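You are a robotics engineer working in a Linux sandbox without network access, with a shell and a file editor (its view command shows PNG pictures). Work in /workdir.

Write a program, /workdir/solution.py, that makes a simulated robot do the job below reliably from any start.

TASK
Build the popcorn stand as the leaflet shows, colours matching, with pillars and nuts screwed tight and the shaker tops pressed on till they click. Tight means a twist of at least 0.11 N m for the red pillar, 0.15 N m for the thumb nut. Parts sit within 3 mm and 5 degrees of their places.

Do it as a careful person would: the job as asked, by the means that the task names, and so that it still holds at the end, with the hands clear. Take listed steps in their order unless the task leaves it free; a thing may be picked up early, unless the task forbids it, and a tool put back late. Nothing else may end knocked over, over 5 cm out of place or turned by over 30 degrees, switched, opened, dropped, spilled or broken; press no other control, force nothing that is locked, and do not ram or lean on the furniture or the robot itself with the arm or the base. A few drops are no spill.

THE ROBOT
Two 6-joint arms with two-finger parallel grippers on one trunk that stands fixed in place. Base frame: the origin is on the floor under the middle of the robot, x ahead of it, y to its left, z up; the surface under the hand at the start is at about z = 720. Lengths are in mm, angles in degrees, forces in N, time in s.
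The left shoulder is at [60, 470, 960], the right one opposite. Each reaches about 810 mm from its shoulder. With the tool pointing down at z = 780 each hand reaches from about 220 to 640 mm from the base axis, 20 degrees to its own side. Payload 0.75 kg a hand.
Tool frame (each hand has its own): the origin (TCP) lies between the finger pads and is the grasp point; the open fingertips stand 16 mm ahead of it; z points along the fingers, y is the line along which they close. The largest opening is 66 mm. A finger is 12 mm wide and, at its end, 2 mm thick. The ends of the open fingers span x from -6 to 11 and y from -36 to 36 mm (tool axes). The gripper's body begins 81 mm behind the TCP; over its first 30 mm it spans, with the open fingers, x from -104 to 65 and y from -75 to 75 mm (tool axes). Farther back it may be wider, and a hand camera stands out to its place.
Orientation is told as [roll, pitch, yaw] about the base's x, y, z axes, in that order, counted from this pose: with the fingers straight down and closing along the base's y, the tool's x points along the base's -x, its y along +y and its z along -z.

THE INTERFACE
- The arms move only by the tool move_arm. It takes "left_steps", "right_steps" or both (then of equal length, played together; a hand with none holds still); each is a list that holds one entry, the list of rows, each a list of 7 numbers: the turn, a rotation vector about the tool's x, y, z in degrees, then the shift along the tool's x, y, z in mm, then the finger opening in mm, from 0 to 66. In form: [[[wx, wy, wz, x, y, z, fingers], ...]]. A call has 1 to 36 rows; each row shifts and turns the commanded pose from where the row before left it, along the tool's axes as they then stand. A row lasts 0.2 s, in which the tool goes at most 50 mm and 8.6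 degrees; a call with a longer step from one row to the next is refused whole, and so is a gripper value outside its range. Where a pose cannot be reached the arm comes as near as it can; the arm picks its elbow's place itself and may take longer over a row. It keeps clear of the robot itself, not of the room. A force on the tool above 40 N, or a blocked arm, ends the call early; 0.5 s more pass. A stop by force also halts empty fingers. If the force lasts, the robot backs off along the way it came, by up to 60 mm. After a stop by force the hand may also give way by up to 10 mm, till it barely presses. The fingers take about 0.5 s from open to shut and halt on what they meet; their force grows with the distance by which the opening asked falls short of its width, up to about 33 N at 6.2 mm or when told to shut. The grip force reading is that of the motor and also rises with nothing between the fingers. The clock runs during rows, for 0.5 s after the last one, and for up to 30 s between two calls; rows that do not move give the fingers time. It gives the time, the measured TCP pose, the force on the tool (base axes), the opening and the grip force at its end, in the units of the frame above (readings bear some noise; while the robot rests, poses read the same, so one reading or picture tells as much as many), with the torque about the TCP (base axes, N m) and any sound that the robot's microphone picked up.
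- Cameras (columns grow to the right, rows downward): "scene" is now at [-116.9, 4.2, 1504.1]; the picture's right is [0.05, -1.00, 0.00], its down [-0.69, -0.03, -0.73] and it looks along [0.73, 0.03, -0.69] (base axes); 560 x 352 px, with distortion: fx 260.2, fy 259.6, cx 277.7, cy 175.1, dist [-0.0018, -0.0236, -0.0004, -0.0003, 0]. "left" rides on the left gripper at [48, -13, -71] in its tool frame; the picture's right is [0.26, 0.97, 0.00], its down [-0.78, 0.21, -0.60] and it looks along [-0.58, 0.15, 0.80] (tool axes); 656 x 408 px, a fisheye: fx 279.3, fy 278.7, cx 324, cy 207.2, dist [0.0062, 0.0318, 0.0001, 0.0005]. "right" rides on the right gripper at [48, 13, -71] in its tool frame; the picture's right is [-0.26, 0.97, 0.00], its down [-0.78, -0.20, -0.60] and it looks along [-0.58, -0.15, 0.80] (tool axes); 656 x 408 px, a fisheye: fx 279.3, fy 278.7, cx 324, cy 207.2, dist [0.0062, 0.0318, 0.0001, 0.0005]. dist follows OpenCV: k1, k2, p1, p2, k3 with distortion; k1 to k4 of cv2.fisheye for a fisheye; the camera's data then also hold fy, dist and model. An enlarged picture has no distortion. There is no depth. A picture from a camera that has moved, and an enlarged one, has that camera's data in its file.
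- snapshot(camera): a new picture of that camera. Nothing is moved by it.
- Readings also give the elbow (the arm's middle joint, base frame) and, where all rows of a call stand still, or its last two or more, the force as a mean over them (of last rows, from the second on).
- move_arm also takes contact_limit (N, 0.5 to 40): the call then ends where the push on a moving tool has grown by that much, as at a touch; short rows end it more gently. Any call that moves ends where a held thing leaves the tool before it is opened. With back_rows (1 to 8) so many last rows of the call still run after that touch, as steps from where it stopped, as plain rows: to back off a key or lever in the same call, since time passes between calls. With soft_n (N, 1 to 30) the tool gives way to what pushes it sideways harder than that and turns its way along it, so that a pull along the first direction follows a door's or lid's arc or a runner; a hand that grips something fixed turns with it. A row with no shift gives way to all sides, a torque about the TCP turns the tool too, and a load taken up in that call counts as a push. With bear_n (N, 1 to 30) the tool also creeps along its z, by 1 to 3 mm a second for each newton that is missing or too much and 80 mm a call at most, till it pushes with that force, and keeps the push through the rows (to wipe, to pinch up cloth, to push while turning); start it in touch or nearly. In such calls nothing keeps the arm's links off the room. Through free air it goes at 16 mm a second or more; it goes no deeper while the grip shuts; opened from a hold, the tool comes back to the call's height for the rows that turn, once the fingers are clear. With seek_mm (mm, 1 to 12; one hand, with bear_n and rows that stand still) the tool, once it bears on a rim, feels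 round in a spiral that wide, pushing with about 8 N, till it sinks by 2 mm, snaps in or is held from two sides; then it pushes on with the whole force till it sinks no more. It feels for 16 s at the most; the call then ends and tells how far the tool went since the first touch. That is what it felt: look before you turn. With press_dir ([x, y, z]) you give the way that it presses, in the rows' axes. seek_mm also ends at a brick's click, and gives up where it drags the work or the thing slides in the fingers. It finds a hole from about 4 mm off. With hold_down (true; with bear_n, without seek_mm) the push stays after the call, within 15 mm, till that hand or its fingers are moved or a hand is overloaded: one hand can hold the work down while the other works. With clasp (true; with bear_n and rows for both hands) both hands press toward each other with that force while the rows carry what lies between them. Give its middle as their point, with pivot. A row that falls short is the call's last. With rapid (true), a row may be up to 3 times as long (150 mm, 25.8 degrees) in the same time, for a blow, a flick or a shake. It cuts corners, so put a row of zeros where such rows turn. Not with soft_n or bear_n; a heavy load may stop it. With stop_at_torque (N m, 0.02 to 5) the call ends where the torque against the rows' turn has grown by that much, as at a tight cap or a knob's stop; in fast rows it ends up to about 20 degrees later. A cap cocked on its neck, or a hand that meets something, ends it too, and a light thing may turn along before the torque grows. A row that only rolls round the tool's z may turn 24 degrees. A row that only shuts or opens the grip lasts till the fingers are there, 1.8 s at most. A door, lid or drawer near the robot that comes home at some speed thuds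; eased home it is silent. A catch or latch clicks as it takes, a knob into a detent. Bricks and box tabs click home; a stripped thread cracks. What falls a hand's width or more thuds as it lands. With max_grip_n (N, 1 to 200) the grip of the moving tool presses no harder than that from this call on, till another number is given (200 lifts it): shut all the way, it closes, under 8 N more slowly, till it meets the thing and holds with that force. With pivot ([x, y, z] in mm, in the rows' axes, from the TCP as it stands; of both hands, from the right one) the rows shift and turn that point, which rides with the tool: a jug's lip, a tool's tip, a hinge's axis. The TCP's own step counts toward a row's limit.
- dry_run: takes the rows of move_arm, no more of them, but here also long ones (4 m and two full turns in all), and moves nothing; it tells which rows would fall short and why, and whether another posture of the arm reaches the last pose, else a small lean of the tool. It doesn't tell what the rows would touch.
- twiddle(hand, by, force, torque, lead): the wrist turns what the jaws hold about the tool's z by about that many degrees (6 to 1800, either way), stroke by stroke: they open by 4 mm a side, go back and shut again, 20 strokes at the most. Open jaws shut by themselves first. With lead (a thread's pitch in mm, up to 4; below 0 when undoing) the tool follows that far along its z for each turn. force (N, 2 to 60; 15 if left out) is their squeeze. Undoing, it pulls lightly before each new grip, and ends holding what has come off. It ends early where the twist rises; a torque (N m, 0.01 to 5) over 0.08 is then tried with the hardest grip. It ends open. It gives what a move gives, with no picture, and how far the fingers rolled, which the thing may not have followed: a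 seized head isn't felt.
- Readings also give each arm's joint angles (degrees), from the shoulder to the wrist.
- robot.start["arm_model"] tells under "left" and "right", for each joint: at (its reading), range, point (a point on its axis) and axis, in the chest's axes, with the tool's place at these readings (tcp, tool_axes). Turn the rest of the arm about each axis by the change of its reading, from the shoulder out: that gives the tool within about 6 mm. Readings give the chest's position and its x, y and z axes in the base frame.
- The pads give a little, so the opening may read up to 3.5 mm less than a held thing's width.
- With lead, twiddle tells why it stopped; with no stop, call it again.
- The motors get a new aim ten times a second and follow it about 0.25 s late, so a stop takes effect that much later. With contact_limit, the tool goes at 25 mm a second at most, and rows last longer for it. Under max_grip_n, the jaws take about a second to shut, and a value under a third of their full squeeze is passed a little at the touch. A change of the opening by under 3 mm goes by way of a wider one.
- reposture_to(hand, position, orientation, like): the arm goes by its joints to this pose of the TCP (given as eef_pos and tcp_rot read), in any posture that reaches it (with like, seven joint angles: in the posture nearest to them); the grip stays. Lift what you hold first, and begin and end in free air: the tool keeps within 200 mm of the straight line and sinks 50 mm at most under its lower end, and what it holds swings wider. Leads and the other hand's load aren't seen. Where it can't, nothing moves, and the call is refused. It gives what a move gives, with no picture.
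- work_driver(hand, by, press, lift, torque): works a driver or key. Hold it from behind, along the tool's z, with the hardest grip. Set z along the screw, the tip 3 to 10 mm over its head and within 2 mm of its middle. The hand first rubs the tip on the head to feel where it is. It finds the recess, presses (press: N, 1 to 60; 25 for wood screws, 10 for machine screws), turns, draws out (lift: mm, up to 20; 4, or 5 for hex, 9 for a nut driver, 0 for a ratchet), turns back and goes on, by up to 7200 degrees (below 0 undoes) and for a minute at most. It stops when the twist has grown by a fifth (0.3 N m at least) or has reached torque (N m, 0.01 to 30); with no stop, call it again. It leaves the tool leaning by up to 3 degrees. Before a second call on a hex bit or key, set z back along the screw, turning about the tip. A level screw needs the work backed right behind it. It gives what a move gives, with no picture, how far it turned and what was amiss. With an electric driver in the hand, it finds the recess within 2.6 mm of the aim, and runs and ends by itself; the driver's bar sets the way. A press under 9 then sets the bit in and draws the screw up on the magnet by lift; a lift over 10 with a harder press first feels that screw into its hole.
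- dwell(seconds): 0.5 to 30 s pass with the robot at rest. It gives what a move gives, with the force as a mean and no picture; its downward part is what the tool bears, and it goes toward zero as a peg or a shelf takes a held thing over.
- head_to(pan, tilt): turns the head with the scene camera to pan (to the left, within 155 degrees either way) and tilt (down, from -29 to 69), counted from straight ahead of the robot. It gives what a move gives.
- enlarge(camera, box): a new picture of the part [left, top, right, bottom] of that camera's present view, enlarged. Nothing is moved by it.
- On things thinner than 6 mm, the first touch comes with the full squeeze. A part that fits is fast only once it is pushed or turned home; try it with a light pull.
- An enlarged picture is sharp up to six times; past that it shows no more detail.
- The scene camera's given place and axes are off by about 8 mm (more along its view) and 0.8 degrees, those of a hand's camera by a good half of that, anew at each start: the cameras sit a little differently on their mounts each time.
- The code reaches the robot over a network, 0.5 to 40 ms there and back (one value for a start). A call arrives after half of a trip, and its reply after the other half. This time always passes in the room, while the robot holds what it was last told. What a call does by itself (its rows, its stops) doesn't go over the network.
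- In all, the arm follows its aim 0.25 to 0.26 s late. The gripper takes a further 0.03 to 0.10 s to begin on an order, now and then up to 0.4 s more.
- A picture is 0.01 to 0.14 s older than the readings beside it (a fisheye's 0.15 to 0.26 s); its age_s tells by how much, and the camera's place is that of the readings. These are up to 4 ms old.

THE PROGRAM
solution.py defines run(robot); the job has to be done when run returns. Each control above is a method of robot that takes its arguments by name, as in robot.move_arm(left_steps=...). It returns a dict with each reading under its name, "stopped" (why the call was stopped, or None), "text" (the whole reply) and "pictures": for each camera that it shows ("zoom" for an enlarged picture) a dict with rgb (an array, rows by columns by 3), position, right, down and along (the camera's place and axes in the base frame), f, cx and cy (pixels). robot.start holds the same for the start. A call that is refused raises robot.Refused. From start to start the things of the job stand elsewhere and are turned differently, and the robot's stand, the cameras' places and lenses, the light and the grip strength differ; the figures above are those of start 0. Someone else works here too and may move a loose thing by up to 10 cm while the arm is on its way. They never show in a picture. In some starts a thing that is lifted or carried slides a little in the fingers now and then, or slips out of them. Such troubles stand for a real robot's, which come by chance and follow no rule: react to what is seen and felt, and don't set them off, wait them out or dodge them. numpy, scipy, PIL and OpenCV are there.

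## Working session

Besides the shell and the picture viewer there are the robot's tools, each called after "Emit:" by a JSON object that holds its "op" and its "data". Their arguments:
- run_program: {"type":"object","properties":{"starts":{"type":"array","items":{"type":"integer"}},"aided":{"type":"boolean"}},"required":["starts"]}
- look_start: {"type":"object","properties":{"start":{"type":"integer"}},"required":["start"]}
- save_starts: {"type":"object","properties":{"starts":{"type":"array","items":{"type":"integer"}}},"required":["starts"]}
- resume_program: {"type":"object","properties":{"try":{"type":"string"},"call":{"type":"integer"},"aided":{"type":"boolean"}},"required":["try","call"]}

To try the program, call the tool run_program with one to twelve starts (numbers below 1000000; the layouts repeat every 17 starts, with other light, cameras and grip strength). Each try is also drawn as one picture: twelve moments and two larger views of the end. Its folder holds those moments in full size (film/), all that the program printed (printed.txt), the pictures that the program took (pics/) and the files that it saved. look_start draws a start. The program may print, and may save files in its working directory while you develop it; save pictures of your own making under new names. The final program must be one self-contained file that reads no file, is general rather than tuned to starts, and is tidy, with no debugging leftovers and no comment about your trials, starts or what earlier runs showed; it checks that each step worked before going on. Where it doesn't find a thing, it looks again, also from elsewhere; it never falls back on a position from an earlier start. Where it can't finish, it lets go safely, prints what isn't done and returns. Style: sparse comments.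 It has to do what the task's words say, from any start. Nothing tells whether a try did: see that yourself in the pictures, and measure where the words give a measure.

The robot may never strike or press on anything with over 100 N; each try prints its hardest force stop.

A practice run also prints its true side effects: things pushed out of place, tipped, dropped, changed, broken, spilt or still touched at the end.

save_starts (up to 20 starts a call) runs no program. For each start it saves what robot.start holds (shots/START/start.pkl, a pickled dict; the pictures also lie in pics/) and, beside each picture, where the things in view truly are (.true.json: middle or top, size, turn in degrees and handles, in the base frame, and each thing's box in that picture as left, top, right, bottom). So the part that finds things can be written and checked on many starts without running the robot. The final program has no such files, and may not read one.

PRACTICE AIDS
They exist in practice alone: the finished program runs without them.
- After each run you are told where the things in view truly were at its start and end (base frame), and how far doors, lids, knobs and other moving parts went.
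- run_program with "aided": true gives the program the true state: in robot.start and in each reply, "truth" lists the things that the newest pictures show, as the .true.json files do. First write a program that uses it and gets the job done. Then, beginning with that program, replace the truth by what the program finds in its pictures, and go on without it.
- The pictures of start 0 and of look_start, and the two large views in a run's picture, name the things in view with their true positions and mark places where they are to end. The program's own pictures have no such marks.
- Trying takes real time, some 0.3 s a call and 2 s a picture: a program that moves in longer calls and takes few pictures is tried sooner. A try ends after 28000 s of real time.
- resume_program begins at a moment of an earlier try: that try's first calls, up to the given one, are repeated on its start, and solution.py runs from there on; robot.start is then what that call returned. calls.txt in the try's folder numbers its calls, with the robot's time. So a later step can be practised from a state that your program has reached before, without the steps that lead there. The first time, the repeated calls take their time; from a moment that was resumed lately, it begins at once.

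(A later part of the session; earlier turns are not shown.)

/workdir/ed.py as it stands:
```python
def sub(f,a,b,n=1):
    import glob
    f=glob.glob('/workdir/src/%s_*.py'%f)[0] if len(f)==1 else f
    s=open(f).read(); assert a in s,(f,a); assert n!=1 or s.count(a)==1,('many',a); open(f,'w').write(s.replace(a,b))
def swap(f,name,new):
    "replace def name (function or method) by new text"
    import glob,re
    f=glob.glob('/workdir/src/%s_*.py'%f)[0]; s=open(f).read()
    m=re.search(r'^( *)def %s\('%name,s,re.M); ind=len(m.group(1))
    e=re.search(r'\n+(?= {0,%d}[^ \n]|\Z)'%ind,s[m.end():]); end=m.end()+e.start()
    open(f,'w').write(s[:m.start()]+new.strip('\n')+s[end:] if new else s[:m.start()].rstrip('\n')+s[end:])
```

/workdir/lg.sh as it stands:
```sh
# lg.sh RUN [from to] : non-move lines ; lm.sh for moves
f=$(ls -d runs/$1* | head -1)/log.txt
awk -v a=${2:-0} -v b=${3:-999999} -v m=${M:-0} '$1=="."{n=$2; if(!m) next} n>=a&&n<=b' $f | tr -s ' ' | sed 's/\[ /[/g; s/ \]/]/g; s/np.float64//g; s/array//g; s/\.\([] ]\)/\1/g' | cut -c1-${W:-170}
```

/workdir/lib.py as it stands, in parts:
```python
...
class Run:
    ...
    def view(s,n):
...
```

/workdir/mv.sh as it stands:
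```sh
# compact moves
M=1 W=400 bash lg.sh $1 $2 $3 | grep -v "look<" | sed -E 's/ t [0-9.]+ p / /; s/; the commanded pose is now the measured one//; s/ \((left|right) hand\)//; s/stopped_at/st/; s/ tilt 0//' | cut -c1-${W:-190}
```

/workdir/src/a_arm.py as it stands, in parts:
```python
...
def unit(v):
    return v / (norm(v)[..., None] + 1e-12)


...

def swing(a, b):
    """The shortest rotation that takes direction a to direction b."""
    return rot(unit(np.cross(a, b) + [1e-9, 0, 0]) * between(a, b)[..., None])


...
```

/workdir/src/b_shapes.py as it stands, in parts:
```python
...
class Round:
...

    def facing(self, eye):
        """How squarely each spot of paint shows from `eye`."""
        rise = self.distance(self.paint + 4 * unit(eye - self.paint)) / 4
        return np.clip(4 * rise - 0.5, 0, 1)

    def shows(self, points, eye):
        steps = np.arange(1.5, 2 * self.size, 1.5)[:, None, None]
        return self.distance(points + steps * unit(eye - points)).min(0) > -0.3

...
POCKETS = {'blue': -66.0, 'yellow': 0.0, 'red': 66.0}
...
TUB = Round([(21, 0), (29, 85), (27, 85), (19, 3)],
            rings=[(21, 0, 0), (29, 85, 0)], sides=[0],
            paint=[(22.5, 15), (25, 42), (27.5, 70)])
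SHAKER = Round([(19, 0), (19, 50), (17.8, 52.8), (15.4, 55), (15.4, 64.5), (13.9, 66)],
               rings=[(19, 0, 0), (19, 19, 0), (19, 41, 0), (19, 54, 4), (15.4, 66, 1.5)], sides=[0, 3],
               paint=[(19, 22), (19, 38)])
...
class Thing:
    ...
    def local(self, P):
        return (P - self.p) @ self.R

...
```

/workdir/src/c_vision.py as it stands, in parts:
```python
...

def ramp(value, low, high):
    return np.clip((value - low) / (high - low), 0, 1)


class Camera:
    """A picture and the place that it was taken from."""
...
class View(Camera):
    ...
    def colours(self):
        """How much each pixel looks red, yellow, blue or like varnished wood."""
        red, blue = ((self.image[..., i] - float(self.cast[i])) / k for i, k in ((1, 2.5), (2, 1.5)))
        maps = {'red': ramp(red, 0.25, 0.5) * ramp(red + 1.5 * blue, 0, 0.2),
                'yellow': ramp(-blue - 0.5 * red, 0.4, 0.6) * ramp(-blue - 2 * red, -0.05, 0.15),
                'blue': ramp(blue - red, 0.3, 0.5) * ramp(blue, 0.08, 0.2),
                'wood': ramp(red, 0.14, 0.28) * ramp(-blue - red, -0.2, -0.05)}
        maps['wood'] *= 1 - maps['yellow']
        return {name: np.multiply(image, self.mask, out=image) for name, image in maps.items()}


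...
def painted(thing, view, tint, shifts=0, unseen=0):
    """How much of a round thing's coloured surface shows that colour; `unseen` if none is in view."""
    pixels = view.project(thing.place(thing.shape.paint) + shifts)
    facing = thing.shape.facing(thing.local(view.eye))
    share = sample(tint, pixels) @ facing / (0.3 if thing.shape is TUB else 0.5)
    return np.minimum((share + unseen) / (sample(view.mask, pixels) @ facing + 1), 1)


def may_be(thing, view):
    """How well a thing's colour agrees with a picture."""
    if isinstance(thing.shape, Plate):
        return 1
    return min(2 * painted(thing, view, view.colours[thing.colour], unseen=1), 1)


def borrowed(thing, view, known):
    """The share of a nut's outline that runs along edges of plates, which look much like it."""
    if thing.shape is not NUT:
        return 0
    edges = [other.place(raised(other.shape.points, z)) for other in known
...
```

View /workdir/v/a.png

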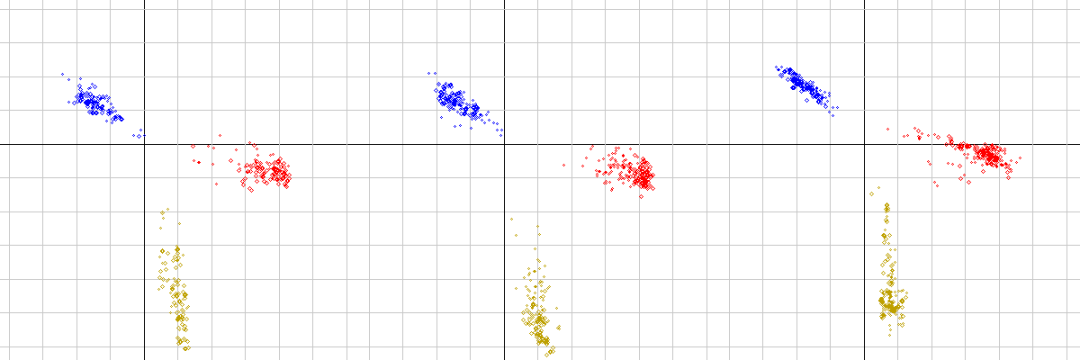

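```bash
cd /workdir && export OMP_NUM_THREADS=1 OPENBLAS_NUM_THREADS=1 && python - <<'E'
from ed import *
swap('b','facing','''
    def facing(self, eye):
        """How squarely each spot of paint shows from `eye`."""
        (r0, z0), (r1, z1) = self.profile[:2]
        outward = unit(self.paint * [1, 1, 0]) - Z * (r1 - r0) / (z1 - z0)
        outward[self.paint[:, 2] == self.top] = Z
        return ramp((outward * unit(eye - self.paint)).sum(1), 0.12, 0.38)
''')
swap('c','ramp','')
sub('a','''def swing(''','''def ramp(value, low, high):
    return np.clip((value - low) / (high - low), 0, 1)


def swing(''')
E
(python tcol2.py 041; python tcol2.py 035) & (python tcol2.py 040; python tcol2.py 036); wait; cat > tcol4.py <<'E'
from tcol3 import *
def maps(c,t):
    red,blue=c[:,1],c[:,2]
    return {'red': ramp(red, 0.25, 0.5) * ramp(red + 1.5 * blue, 0, 0.2),'yellow': ramp(-blue - 0.5 * red, 0.4, 0.6) * ramp(-blue - 2 * red, -0.05, 0.15),'blue': ramp(blue - red, t[0], t[1]) * ramp(blue, t[2], t[3])}
for t in ((.3,.5,.08,.2),(.2,.4,.06,.16),(.14,.34,.04,.14)):
  print(t)
  for kind in ('tub','shaker','top'):
    for mos in (1,0):
        own={c:[] for c in POCKETS}; fal={c:[] for c in POCKETS}
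        for run,n,name,m,c,w in D:
            if not name.endswith(kind) or w.sum()<4 or m!=mos: continue
            M=maps(c,t)
            for col in M: (own if name.startswith(col) else fal)[col].append(min(M[col]@w/(0.3 if kind=='tub' else .5)/(w.sum()+1),1))
        print('  ',kind,'mosaic' if mos else 'hand  ',' | '.join('%s %s f%s'%(c[0],np.percentile(own[c],[0,3,10]),np.percentile(fal[c],[97,100])) for c in (POCKETS if t[0]==.3 else ['blue'])))
E
python tcol4.py
```

```text
705
742
177
342
(0.3, 0.5, 0.08, 0.2)
   tub mosaic b [0.12 0.25 0.57] f[0. 0.] | y [0.57 0.99 1.  ] f[0. 0.] | r [0.53 1.   1.  ] f[0.   0.29]
   tub hand   b [0.   0.   0.47] f[0. 0.] | y [0.07 0.08 0.54] f[0. 0.] | r [0.39 0.66 0.85] f[0. 0.]
   shaker mosaic b [0.82 0.94 1.  ] f[0. 0.] | y [1. 1. 1.] f[0. 0.] | r [1. 1. 1.] f[0. 0.]
   shaker hand   b [0.   0.03 0.5 ] f[0. 0.] | y [0.68 0.89 1.  ] f[0. 0.] | r [1. 1. 1.] f[0. 0.]
   top mosaic b [1. 1. 1.] f[0. 0.] | y [0.42 0.57 1.  ] f[0. 0.] | r [0.96 1.   1.  ] f[0. 0.]
   top hand   b [1. 1. 1.] f[0. 0.] | y [0.28 0.5  1.  ] f[0. 0.] | r [0.39 0.9  1.  ] f[0. 0.]
(0.2, 0.4, 0.06, 0.16)
   tub mosaic b [0.54 0.58 0.78] f[0. 0.]
   tub hand   b [0.   0.04 0.72] f[0.   0.01]
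   shaker mosaic b [1. 1. 1.] f[0. 0.]
   shaker hand   b [0.   0.28 0.95] f[0. 0.]
   top mosaic b [1. 1. 1.] f[0. 0.]
   top hand   b [1. 1. 1.] f[0. 0.]
(0.14, 0.34, 0.04, 0.14)
   tub mosaic b [0.73 0.79 0.93] f[0. 0.]
   tub hand   b [0.   0.09 0.87] f[0.   0.06]
   shaker mosaic b [1. 1. 1.] f[0. 0.]
   shaker hand   b [0.   0.46 1.  ] f[0.   0.01]
   top mosaic b [1. 1. 1.] f[0. 0.]
   top hand   b [1. 1. 1.] f[0. 0.]
```

```bash
cd /workdir && export OMP_NUM_THREADS=1 OPENBLAS_NUM_THREADS=1 && python - <<'E'
from ed import *
sub('c',"ramp(blue - red, 0.3, 0.5) * ramp(blue, 0.08, 0.2)","ramp(blue - red, 0.14, 0.34) * ramp(blue, 0.04, 0.14)")
swap('c','may_be','''
def may_be(thing, view):
    """How well a picture agrees with a round thing's colour, or shows a plate's face."""
    if isinstance(thing.shape, Plate):
        return ramp(abs(unit(thing.local(view.eye))[2]), 0.05, 0.25)
    own = min(2 * painted(thing, view, view.colours[thing.colour], unseen=1), 1)
    if thing.shape not in (TUB, SHAKER):
        return own
    return max(own, 0.75 - sum(painted(thing, view, view.colours[colour])
                               for colour in POCKETS if colour != thing.colour))
''')
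E
W=150 bash mv.sh 041_start1035 1322 1345 | grep -v "sight base" | sed -E 's/ q6 \S+//; s/ T \[[^]]*\]//' | tail -32;  W=150 bash mv.sh 041_start1035 1538 1562 | grep -v "sight base"| sed -E 's/ q6 \S+//; s/ T \[[^]]*\]//'
```

```text
  1322 r lower<insert 1 [302.5 -67.3 875.2] z [5.2 -1.9] F [5 8.8 -1] w 3.6 13.1 
  1323 r lower<insert 1 [303.2 -68 872.6] z [5.4 -1.8] F [-0.3 2.2 2.7] w 3.6 13.5 
  1324 r lower<insert 1 [302.4 -68.6 868.7] z [5.2 -1.9] F [0.5 0 2.2] w 3.6 13.4 
  1325 r lower<insert 1 [303.4 -68.2 866] z [5.4 -2] F [-4.2 -5.9 1.1] w 3.6 13.4 
  1326 r lower<insert 1 [303.4 -67.6 863.5] z [5.4 -1.9] F [-0.2 1.7 2.6] w 3.6 12.9 
  1327 r lower<push_home 1 [303.6 -67.8 859.4] z [5.4 -1.8] F [0.7 1.5 2.6] w 3.6 13.7 
  1328 r lower<push_home 1 [303.3 -67.4 855.4] z [5.3 -1.8] F [1.5 1.6 3.3] w 3.6 13.4 
  1329 r lower<push_home 1 [303.4 -68.3 851.2] z [5.5 -1.7] F [1 0.3 3.5] w 3.6 13.6 
  1330 r lower<push_home 1 [302.6 -68.1 846.2] z [5.4 -1.9] F [-4 -6.8 1.8] w 3.6 13.4 
  1331 r lower<push_home 1 [302.6 -67.1 842] z [5.4 -1.7] F [-0.4 1.7 2.6] w 3.6 13.9 
  1332 r lower<push_home 1 [303 -68.4 838.2] z [5.5 -1.6] F [0.1 1 3.2] w 3.6 13.6 
  1333 r lower<push_home 1 [303.1 -68.6 833.5] z [5.3 -1.9] F [-4.6 -7.5 2.6] w 3.6 13.3 
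  1334 r lower<push_home 1 [303.6 -67.6 829.3] z [5.4 -1.9] F [-3.7 -6.3 1.4] w 3.6 13.2 
  1335 r lower<push_home 1 [303.3 -68 825.1] z [5.5 -1.8] F [1.4 1.6 2.4] w 3.6 13.4 
  1336 r lower<push_home 1 [303.3 -66.9 821.7] z [5.5 -1.8] F [-3.2 -6.2 3.2] w 3.6 13.6 
  1337 r lower<push_home 1 [304 -65.8 821.5] z [5.7 -1.3] F [0.8 2 8.1] w 3.6 13.2 
  1338 r lower<push_home 1 [304.3 -65.7 821.4] z [5.7 -1.2] F [-0.4 0.3 8.9] w 3.6 14.2 
  1339 r let_go<release 1 [304.2 -65.6 821.2] z [5.7 -1.2] F [1 2.4 0.9] w 3.6 13.2 
  1340 r fingers<let_go 2 [305 -65.1 821.1] z [5.9 -1.1] F [0.5 1.1 -1.9] w 15.6 0.0 
  1341 r withdraw<release 6 [298.6 -64.5 874] z [5.9 -1] F [0.4 0.6 -4.8] w 15.6 0.1 
 fit 1343 sight rack 0.67 d [-0.1 0 0] r [-0.1 -0 -0] ERR [6.2 3.7 -0.6] yaw 0.8
 fit 1343 on_seat red tub 0.73 d [0.3 1 0.6] r [-1 2.8 0] ERR [6.5 3.7 -0.7]
 fit 1343 on_seat red tub 0.78 d [-1.2 1.6 -5] r [0.2 3.8 -0] ERR [5 4.3 0.7]
 on seat red tub 0.73 [0.26 1.03 0.62] 2.9
STEP 1343 t 1483.3 real 2521 mount blue shaker
  1344 r travel<go 25 [670.5 -434.2 866.6] z [23.4 21] F [1.5 -0.7 3.2] w 65.4 0.0 
 fit 1346 spot blue shaker 0.86 d [1.1 0.6 2.4] r [0.7 0.6 0] ERR [8.3 4.7 3.8]
 spot 1346 blue shaker 0.86 [742.3 -402.3 756.8] tilt 2 ERR [8.3 4.7 3.8]
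 fit 1346 spot yellow shaker 0.77 d [1.1 1.5 3.8] r [0.5 -0.6 0] ERR [8.8 4.4 4]
 spot 1346 yellow shaker 0.77 [626.8 -407.6 766] tilt 1 ERR [8.8 4.4 4]
 shift blue shaker ('right', (2.1), ([385., -290., 753]), 0)
  1539 r slide<insert 4 [264 59.6 825.3] z [0.3 -0.4] F [0.4 -0.8 2.9] w 36.6 22.4 
 fit 1541 check_hold blue top 0.82 d [-0.1 0.3 -0.6] r [-0.6 -0.8 0] ERR [5.1 4.6 -3.6] tilt 1
 fit 1541 sight blue shaker 0.66 d [0 -0.1 0.1] r [-0 0 -0] ERR [5.3 3 -1.7]
 insert blue top 0 [264.51 57.06 806.82]
  1542 r settle<insert 1 [264.1 56.1 818.1] z [-0.3 -0.6] F [1 3.1 2.1] w 36.6 22.2 
  1543 r settle<insert 1 [264.4 57.2 817.6] z [-0.2 -0.3] F [-0.7 -0.6 1.2] w 36.6 21.6 
  1544 r settle<insert 1 [264.5 56.7 817.8] z [-0.2 -0.5] F [-5.3 -13.3 0.1] w 36.9 22.5 
  1545 r lower<insert 1 [264.4 56.5 817.1] z [-0.1 -0.6] F [-4.5 -9.9 1.6] w 36.9 21.8 
  1546 r lower<insert 1 [263.9 56.6 813.8] z [-0.1 -0.8] F [-4.3 -12.3 1.9] w 36.9 22.0 
  1547 r lower<insert 1 [263.8 57.3 812.6] z [-0.2 -0.5] F [-2 -3 4.3] w 36.9 21.4 
  1548 r lower<insert 1 [264 56.2 808.1] z [-0.3 -0.9] F [-4.1 -8.2 2.2] w 36.9 22.2 
  1549 r lower<insert 1 [264.3 56.8 806.1] z [-0.2 -0.6] F [0.4 2.7 2.7] w 36.9 22.0 
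  1550 r lower<insert 1 [264.3 57.6 805.5] z [-0.2 -0.6] F [-4.6 -14.4 1.8] w 36.9 21.7 
  1551 r lower<push_home 1 [264.3 57.7 804.4] z [-0.1 -0.5] F [3 4.5 6.4] w 36.9 22.0 {'heard': 'snap'}
  1552 r let_go<release 1 [264 57.5 804.4] z [-0.2 -0.5] F [3.8 10.6 2.5] w 36.9 21.9 
  1553 r fingers<let_go 2 [263.9 57.5 804.6] z [-0.2 -0.5] F [1.2 4.8 -0.8] w 48.9 0.0 
  1554 r withdraw<release 6 [263.5 56.6 856.2] z [-0.3 -0.8] F [-0.2 1.4 -5.6] w 48.9 0.0 
 fit 1556 sight blue shaker 0.64 d [0.2 -0.8 -0] r [-0 0 -0] ERR [5.6 2.4 -2.1]
 fit 1556 on_seat blue top 0.76 d [0.1 0.5 0.2] r [5 -0.6 0] ERR [5.8 3.3 -1.9]
 fit 1556 on_seat blue top 0.80 d [0.5 0.2 -4] r [7.6 1.8 -0] ERR [6.2 3 -1.1]
 on seat blue top 0.76 [0.1 0.49 0.2] 5.1
  1557 r travel<go 5 [272 36.1 904.9] z [4.9 14] F [4.8 11.6 -1.9] w 65.7 0.0 
 fit 1559 sight blue shaker 0.70 d [0.5 -0.6 -0] r [0 0 -0] ERR [5.7 2.1 -2.1]
 fit 1559 on_seat blue top 0.71 d [-0.5 0.1 0.1] r [0.3 2.8 -0] ERR [5.2 2.5 -2]
 fit 1559 on_seat blue top 0.84 d [0.3 -0.8 -3.1] r [11.3 6.3 -0] ERR [6 1.6 -0.2]
 on seat blue top 0.84 [0.28 -0.75 1.9] 12.9
  1560 r travel<go 10 [249.3 77.4 905.8] z [9.1 -0.9] F [-4.2 -15.7 -1.7] w 65.7 0.1 
 fit 1562 sight blue shaker 0.77 d [1.7 0.7 -0] r [0 -0 0] ERR [7 3 -1]
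 fit 1562 on_seat blue top 0.76 d [-0.3 -0.8 1] r [-5.2 2.6 -0] ERR [6.6 2.3 -0.1]
 fit 1562 on_seat blue top 0.88 d [-0.1 -0.5 -2.1] r [-6.3 3.9 -0] ERR [6.8 2.6 1.8]
 on seat blue top 0.88 [-0.05 -0.53 2.86] 7.4
SETBACK 1562 the blue top is not in its place
STEP 1562 t 1743.7 real 2901 mount blue top
```

```bash
cd /workdir && ls && wc -l src/*.py && cat build.py ed.py
```

```text
build.py
crops.py
ed.py
fitcam.py
fitkin.py
hist.py
lay.py
lg.sh
lib.py
maps.py
mock.py
mockall.sh
mont.py
mv.sh
pics
plane.py
rect.py
runs
shots
sm.py
solution.py
src
src_bak_035
src_bak_036
src_bak_039
src_bak_040
start0
t1.py
t2.py
t3.py
t4.py
t5.py
t6.py
t7.py
tcal.py
tcal2.py
tcal3.py
tcol.py
tcol2.py
tcol3.py
tcol4.py
tfind.py
tfind2.py
tik.py
tj.py
tmem.py
tn.py
tnear.py
tp.py
tplate.py
tq.py
tq2.py
tseat.py
tshape.py
tshape2.py
tsign.py
tspot.py
turn.py
tw.py
v
why.py
   353 src/a_arm.py
   270 src/b_shapes.py
    63 src/base0.py
   461 src/c_vision.py
   285 src/d_plan.py
    89 src/dbg.py
   358 src/e_handle.py
   352 src/f_build.py
   117 src/lab.py
    61 src/lab2.py
  2409 total
"""build.py final | dev [until=NAME] [most=N] [from=RUN:STEPNAME|RUN:call] [test=file]"""
import sys,glob,re,pickle,base64,ast
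src=''.join(open(f).read() for f in sorted(glob.glob('/workdir/src/[a-z]_*.py')))
def records(run):
    with open(glob.glob('/workdir/runs/%s*'%run)[0]+'/rec.pkl','rb') as f:
        while True:
            try: yield pickle.load(f)
            except EOFError: return
if __name__=='__main__':
  if sys.argv[1]=='final':
    src=''.join(l for l in src.splitlines(True) if not re.match(r'\s*log(_\w+)?\(',l) and '#dbg' not in l)
    print('long lines',[i+1 for i,l in enumerate(src.splitlines()) if len(l)>104])
  else:
    src+=open('/workdir/src/dbg.py').read()
    for k,v in (a.split('=') for a in sys.argv[2:]):
        if k=='from':
            run,at=v.split(':'); r=next(r for r in records(run) if r['kind']=='state' and at in(r['step'][-1],str(r['n'])))
            print('resume at call',r['n']); src+='G["state"]=%r\n'%base64.b64encode(pickle.dumps(r))
        elif k=='patch': src+=open(v).read()
        elif k=='test': src+=open(v).read()+'\nG["test"]=test\n'
        else: src+='G[%r]=%r\n'%(k,int(v) if v.isdigit() else v)
  ast.parse(src); open('/workdir/solution.py','w').write(src); print(len(src.splitlines()),'lines')
def sub(f,a,b,n=1):
    import glob
    f=glob.glob('/workdir/src/%s_*.py'%f)[0] if len(f)==1 else f
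    s=open(f).read(); assert a in s,(f,a); assert n!=1 or s.count(a)==1,('many',a); open(f,'w').write(s.replace(a,b))
def swap(f,name,new):
    "replace def name (function or method) by new text"
    import glob,re
    f=glob.glob('/workdir/src/%s_*.py'%f)[0]; s=open(f).read()
    m=re.search(r'^( *)def %s\('%name,s,re.M); ind=len(m.group(1))
    e=re.search(r'\n+(?= {0,%d}[^ \n]|\Z)'%ind,s[m.end():]); end=m.end()+e.start()
    open(f,'w').write(s[:m.start()]+new.strip('\n')+s[end:] if new else s[:m.start()].rstrip('\n')+s[end:])
```

```bash
cd /workdir && cat src/f_build.py
```

```text
# ---------------------------------------------------------------- building

ATTEMPTS, PATIENCE = 10, 3600
STIFF = 0.09
PROOF_FACTORS = (1.45, 1.45, 1.3, 1.2, 1.1, 1.1)
WORK_ZONE = Block(-160, -130, 0, 160, 100, 100)


class Builder(Handler):
    """Carries out the leaflet's steps."""

    def __init__(self, robot):
        super().__init__(robot)
        self.takers = {name: getattr(self, seat.side) for name, seat in SEATS.items()}
        self.fast, self.unproven, self.cleared = set(), set(), Counter()

    def get_bearings(self):
        """Finds the large things, and calibrates the arms and cameras on the base."""
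        self.things, self.scene_error = {}, np.zeros(6)
        top = self.survey()
        base, score = find_plate(top, Thing('base', BASE, TABLE * Z), range(0, 360, 4),
                                 (290, -260), (660, 200))
        log('   found base', base.p, heading(base.R[:, 0]), score)
        if score < SEEN:
            raise Setback('the base is nowhere to be seen')
        self.note(base, *find_fixtures(top))
        shots = []
        for arm in self.arms:
            for q in self.varied_views(arm, base.middle, 9):
                self.go(arm, q, 60)
                view = self.look(arm)
                shots.append((arm, arm.raw, view))
        base, error, scores = calibrate(self.arms, shots, top, base)
        log_calibration(self, shots, top, base, scores)
        if np.median(scores.reshape(2, -1), axis=1).min() < 0.55:
            for arm in self.arms:
                arm.correct(np.zeros(18))
            raise Setback('the cameras could not be calibrated')
        self.scene_error = error
        self.note(base, *find_fixtures(top))
        self.sure.add('base')

    def take_stock(self):
        """Finds the loose parts, and gives each stud the pillar and the nut nearer to it."""
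        self.catch_up()
        for kind in ('pillar', 'nut'):
            pair = [self.things.pop(name) for name in list(self.things) if name.endswith(kind)]
            for side, thing in zip(STUDS, sorted(pair, key=lambda thing: -thing.p[1])):
                thing.name = f'{side} {kind}'
                self.note(thing)

    def place_base(self, slack=1.0):
        """Slides the base to where both arms reach it, clearing its way first."""
        for _ in range(30):
            self.locate('base')
            path = self.base_path()
            zone = Thing('zone', WORK_ZONE, path[-1].p, path[-1].R)
            there = (norm(path[0].p - path[-1].p) < 12 * slack
                     and between(path[0].R[:, 0], path[-1].R[:, 0]) < 3 * slack)
            self.keep_out = [zone] if there else [zone, *path[:2:-2]]
            blockers = [thing for thing in self.loose(self.due if there else None)
                        if self.cleared[thing.name] < 3
                        and min(pose.distance(thing.cloud).min() for pose in self.keep_out) < 16]
            if blockers:
                name = min(blockers, key=lambda thing: thing.middle[0]).name
                self.cleared[name] += 1
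                self.shift(name, self.takers[name])
            elif there:
                return
            elif all(map(self.parked, self.arms)):
                self.drag(path)
            else:
                self.catch_up()
        raise Setback('the base does not come to its place')

    def drag(self, path):
        """Slides the base along as much of the path as one grip allows."""
        way, count = self.way_to_drag(path)
        log('  drag', way.arm.side, count, 'of', len(path))
        arm = way.arm
        self.grip(way)
        q = np.array([arm.inverse(*tool_pose(arm.held, pose.p, pose.R)) for pose in path[1:count]])
        going, ahead = arm.follow(q, free=False), 0
        for _ in range(2):
            ahead = ahead + np.clip(0.7 * (q[-1] - arm.q), -4, 4)
            going = going and arm.follow([q[-1] + ahead], free=False)
        self.release(arm)

    def sight(self, view, name):
        """A part's seat as it shows in a picture."""
        base, score = self.refit([view], self.things['base'], (3, 3, 1, 0.3, 0.3, 1), 250,
                                 pivot=self.seat(name).p)
        if score < 0.3:
            self.sure.discard('base')
            raise Setback('the stand is no longer where it was')
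        self.note(base)
        level, guide = self.things['base'], self.things[SEATS[name].guide]
        seat = self.seat(name).within(guide.p, guide.R)
        guide = guide.within(level.p, level.R).moved(base.p, base.R)
        found, score = self.refit([view], guide, (1, 1, 0.5, 0.2, 0.2, 0.3), 0, pivot=guide.place(seat.p))
        guide = found if score > 0.55 else guide
        return seat.moved(guide.p, guide.R)

    def aim(self, arm, name):
        """The pose of the tool in which the part that it holds is on its seat."""
        view = self.look(arm)
        self.check_hold(arm, view)
        if isinstance(arm.held.shape, Round) and arm.held.tilt < 166:
            raise Setback(f'the {name} has swung round in the fingers')
        seat, R = self.sight(view, name), arm.R @ arm.held.R
        turn = seat.R if isinstance(seat.shape, Plate) else swing(R[:, 2], seat.R[:, 2]) @ R
        return tool_pose(arm.held, seat.p, turn)

    def insert(self, arm, name):
        """Brings the held part over its seat and tries until it goes on or in."""
        shape, (_, _, _, entry, rest) = arm.held.shape, SEATS[name]
        way = self.way_to_mount(arm, arm.grasp._replace(held=arm.held), self.seat(name))
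        if not way:
            raise Setback(f'the {name} cannot be mounted as it is held')
        p, R = tool_pose(arm.held, way.thing.p, way.thing.R)
        self.go(arm, arm.inverse(p + (entry + 22) * Z, R))
        self.begun.add(name)
        arm.heard = ''
        p, R = self.aim(arm, name)
        scatter = self.things['base'].R * ([0.2, 0.4, 0] if shape is SIGN else [0.4, 0.4, 0])
        drop = entry if shape is RACK else min(entry - rest, 10)
        for attempt in range(16):
            arm.slide(p + (entry + 4) * Z, R, 6)
            p, R = self.aim(arm, name)
            p = p + scatter @ rz(68.75 * attempt)[:, 1] * np.sqrt(attempt) * (attempt % 2 == 0)
            log('  insert', name, attempt, p)
            arm.settle(p + (entry + 2) * Z, R, 1.2 if shape is TUB else 0.5, arm.held.p, 1,
                       0.2 if shape is RACK else 1)
            left = arm.lower(p + (entry - drop - 2) * Z, R, push=9 if shape is TOP else 4) - 2
            if left < min(drop / 2, 4):
                return
        raise Setback(f'the {name} does not go into its place')

    def push_home(self, arm, name):
        shape, left = arm.held.shape, (arm.held.moved(arm.p, arm.R).p - self.seat(name).p)[2]
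        arm.lower(arm.p - (left + 4) * Z, arm.R, 2.5 if shape is SIGN else 4, 4)
        if shape is TOP:
            arm.press(16)
        if shape is not TOP or arm.clicked():
            self.fast.add(name)
        self.release(arm, snug(arm.grasp).opening)

    def straighten(self, arm):
        """Nudges the sign, which has play in its slot, upright between nearly shut fingers."""
        seat = self.seat('sign')
        way = self.way_back(arm, seat, [grasp for grasp in grasps(seat, True) if grasp.width < 5])
        p, R = tool_pose(way.grasp.held, seat.p, seat.R)
        self.note(seat)
        arm.opening = OPEN
        self.go(arm, arm.inverse(p + 45 * Z, R))
        arm.slide(p + 3 * Z, R)
        seat = self.sight(self.look(arm), 'sign')
        arm.fingers(20)
        arm.settle(*tool_pose(way.grasp.held, seat.p, seat.R), 0.5, 12 * Z)
        for opening in (14, 10, 6, 6, 12, OPEN):
            arm.fingers(opening)
        self.withdraw(arm)

    def stroke(self, arm, turn, step, torque):
        """Turns the part in the fingers; tells whether it came to resist with that torque."""
        if not arm.roll(turn, turn / 360, step, stop_at_torque=torque) and 'torque' not in arm.stopped:
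            raise Setback(arm.stopped)
        return bool(arm.stopped)

    def regrip(self, arm, part, deeper=0.0):
        """Lets go, turns back, and shuts the fingers centred on the part; gives the part."""
        seat, base = self.seat(part.name), self.things['base']
        height = seat.p[2] + WAISTS[part.shape][0][0] + 10
        arm.let_go(snug(arm.grasp).opening)
        R = swing(arm.R[:, 2], -Z) @ arm.R @ rz(-135 - arm.q[5])
        arm.roll(-135 - arm.q[5], arm.p[2] - height)
        part = seat.at(vec(*arm.p[:2], max(part.p[2] - 0.75, seat.p[2])))
        view = self.look(arm)
        part, score = max((self.refit([view], part, (shift, shift, 1, 0.5, 0.5, 0), 200) for shift in (1, 3)),
                          key=lambda found: found[1])
        if score < 0.35:
            raise Setback(f'the {part.name} is not between the fingers')
        self.note(base.at(base.p + part.p - seat.p))
        arm.settle(vec(*part.p[:2], height - deeper), R, 0.8, height=0.6 if deeper else 1, turn=5)
        arm.fingers(0)
        return part

    def screw(self, arm, name):
        """Turns the held part until it is stiff, then with a deeper grip until it proves tight."""
        part, factors, tight = arm.held.moved(arm.p, arm.R), list(PROOF_FACTORS), False
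        arm.held = None
        self.note(self.seat(name))
        self.sure.discard('base')
        for _ in range(20):
            if self.stroke(arm, max(135 - arm.q[5], 10), 14, STIFF):
                part = self.regrip(arm, part, min(7.5 - len(factors) / 2, 5.5))
                tight = self.stroke(arm, 23.9, 4, factors.pop(0) * TIGHT[part.shape])
                log('  stroke test', tight, arm.width)
            if tight or not factors:
                break
            part = self.regrip(arm, part)
        else:
            raise Setback(f'the {name} does not grow tight')
        # A stop leaves the wrist twisting backward.
        for turn in (5, 3, 3):
            if arm.twist() < TIGHT[part.shape] + 0.13:
                arm.roll(turn)
        if not tight:
            self.unproven.add(name)
        self.fast.add(name)
        arm.let_go(snug(arm.grasp).opening)
        self.withdraw(arm)

    def on_seat(self, view, name):
        """A part as it is seen on or near its seat, or None; its offset and its lean."""
        seat = self.sight(view, name)
        fits = [self.refit([view], seat.at(seat.p + height * Z), spread) for height, spread in (
            (0, (1.5, 1.5, 1.5, 3, 3, 0.5)), (min(SEATS[name].entry, 14) / 2, (2, 2, 4, 5, 5, 1)))]
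        found, score = fits[int(fits[1][1] > fits[0][1] + 0.1)]
        score *= 1 if seat.shape is NUT else may_be(found, view)
        offset, lean = found.middle - seat.middle, between(found.R[:, 2], seat.R[:, 2])
        log('  on seat', name, round(score, 2), offset, lean.round(1))
        return found if score > 0.45 else None, offset, lean

    def glances(self, arm, seat):
        """Yields a picture from where the hand is, if that will do, and then from other sides."""
        if norm(arm.p - seat.middle) < 150 and seat.shape is not SIGN:
            yield self.look(arm)
        yield from self.look_at(arm, seat.middle, 2, 190, 25)

    def confirm(self, arm, name):
        """Makes sure that a part is in its place; tells whether it is also home and fast."""
        seat, seen = self.seat(name), None
        spare = 0 if name in self.fast else SEATS[name].rest + 2
        self.note(seat)
        if name in self.fast and seat.shape in TIGHT:
            return True
        for view in self.glances(arm, seat):
            found, offset, lean = self.on_seat(view, name)
            if found and max(norm(offset[:2]), abs(offset[2]) - spare) < 3.5 and lean < 4 + spare:
                return name in self.fast
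            if found and isinstance(seat.shape, Plate) and offset[2] < 2.5 and lean < 9:
                return seat.shape is RACK
            seen = found or seen
        self.begun.discard(name)
        self.fast.discard(name)
        self.lose(rested(seat, TABLE))
        self.note(*filter(None, [seen]))
        raise Setback(f'the {name} is not in its place')

    def way_back(self, arm, seat, choices):
        """A way to hold a part that is in its place."""
        way = next(filter(None, (self.way_to_mount(arm, grasp, seat) for grasp in choices)), None)
        if not way:
            raise Setback(f'the place of the {seat.name} cannot be reached')
        return way

    def mount(self, name):
        self.due, arm = name, self.takers[name]
        self.place_base(2.5)
        seat = self.seat(name)
        if name not in self.begun or not self.confirm(arm, name):
            if name not in self.begun:
                self.fetch(name, seat)
                self.insert(arm, name)
            elif seat.shape is not SIGN or name not in self.fast:
                self.grip(self.way_back(arm, self.seat(name), grasps(seat, True)))
            if arm.held:
                (self.screw if seat.shape in TIGHT else self.push_home)(arm, name)
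            if seat.shape is SIGN:
                self.straighten(arm)
            if not self.confirm(arm, name):
                raise Setback(f'the {name} is not home and fast')
        self.mounted.add(name)
        self.sure.add(name)

    def review(self):
        """Looks the stand over and takes back the parts that no longer seem to be in place."""
        doubtful = {name for name in self.mounted if self.things[name].shape not in (RACK, *TIGHT)}
        for view in self.look_at(self.right, self.locate('base').middle + 50 * Z, 3, 240, 25):
            for name in sorted(doubtful):
                found, offset, lean = self.on_seat(view, name)
                if found and norm(offset) < 3.5 and lean < 4:
                    doubtful.remove(name)
            if not doubtful:
                break
        log('  doubtful', doubtful)
        self.mounted -= doubtful

    def recover(self):
        """Frees the hands after a setback, and doubts where things are."""
        self.sure &= self.mounted
        for arm in self.arms:
            if arm.held and not self.still_holds(arm):
                self.lose(rested(arm.held.moved(arm.p, arm.R), TABLE))
                arm.held = None
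            if arm.held:
                self.begun.discard(arm.held.name)
                if arm.p[2] < TABLE + 200:
                    self.lift(arm)
                self.set_aside(arm, self.takers[arm.held.name])
            elif arm.opening < OPEN and not self.parked(arm):
                arm.let_go(max(arm.opening, arm.width + 12))
                self.withdraw(arm)
            arm.adrift = True

    def persist(self, step, *arguments):
        for attempt in range(ATTEMPTS):
            try:
                if attempt:
                    self.recover()
                log_step(self, step.__name__, *arguments)
                return step(*arguments)
            except (Setback, self.robot.Refused) as setback:
                log_setback(self, setback)
                if attempt == ATTEMPTS - 1 or attempt > 1 and max(arm.clock for arm in self.arms) > PATIENCE:
                    raise

    def build(self):
        self.persist(self.get_bearings)
        self.persist(self.take_stock)
        self.persist(self.place_base)
        self.mount_all()
        self.persist(self.review)
        self.mount_all()

    def retire(self):
        """Puts down whatever is held and takes both hands clear."""
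        if any(arm.opening == 0 for arm in self.arms):
            self.recover()
        for arm in self.arms:
            self.park(arm)

    def mount_all(self):
        for name in SEATS:
            if name not in self.mounted:
                self.persist(self.mount, name)


def run(robot):
    builder = Builder(robot)
    try:
        builder.build()
    except (Setback, robot.Refused) as setback:
        missing = ', '.join(name for name in SEATS if name not in builder.mounted)
        print(f'Stopped because {setback}. Not mounted: {missing}.')
    for name in sorted(builder.unproven):
        print(f'The {name} is turned home, but the fingers slipped before it proved tight.')
    with suppress(Setback, robot.Refused):
        builder.persist(builder.retire)
```

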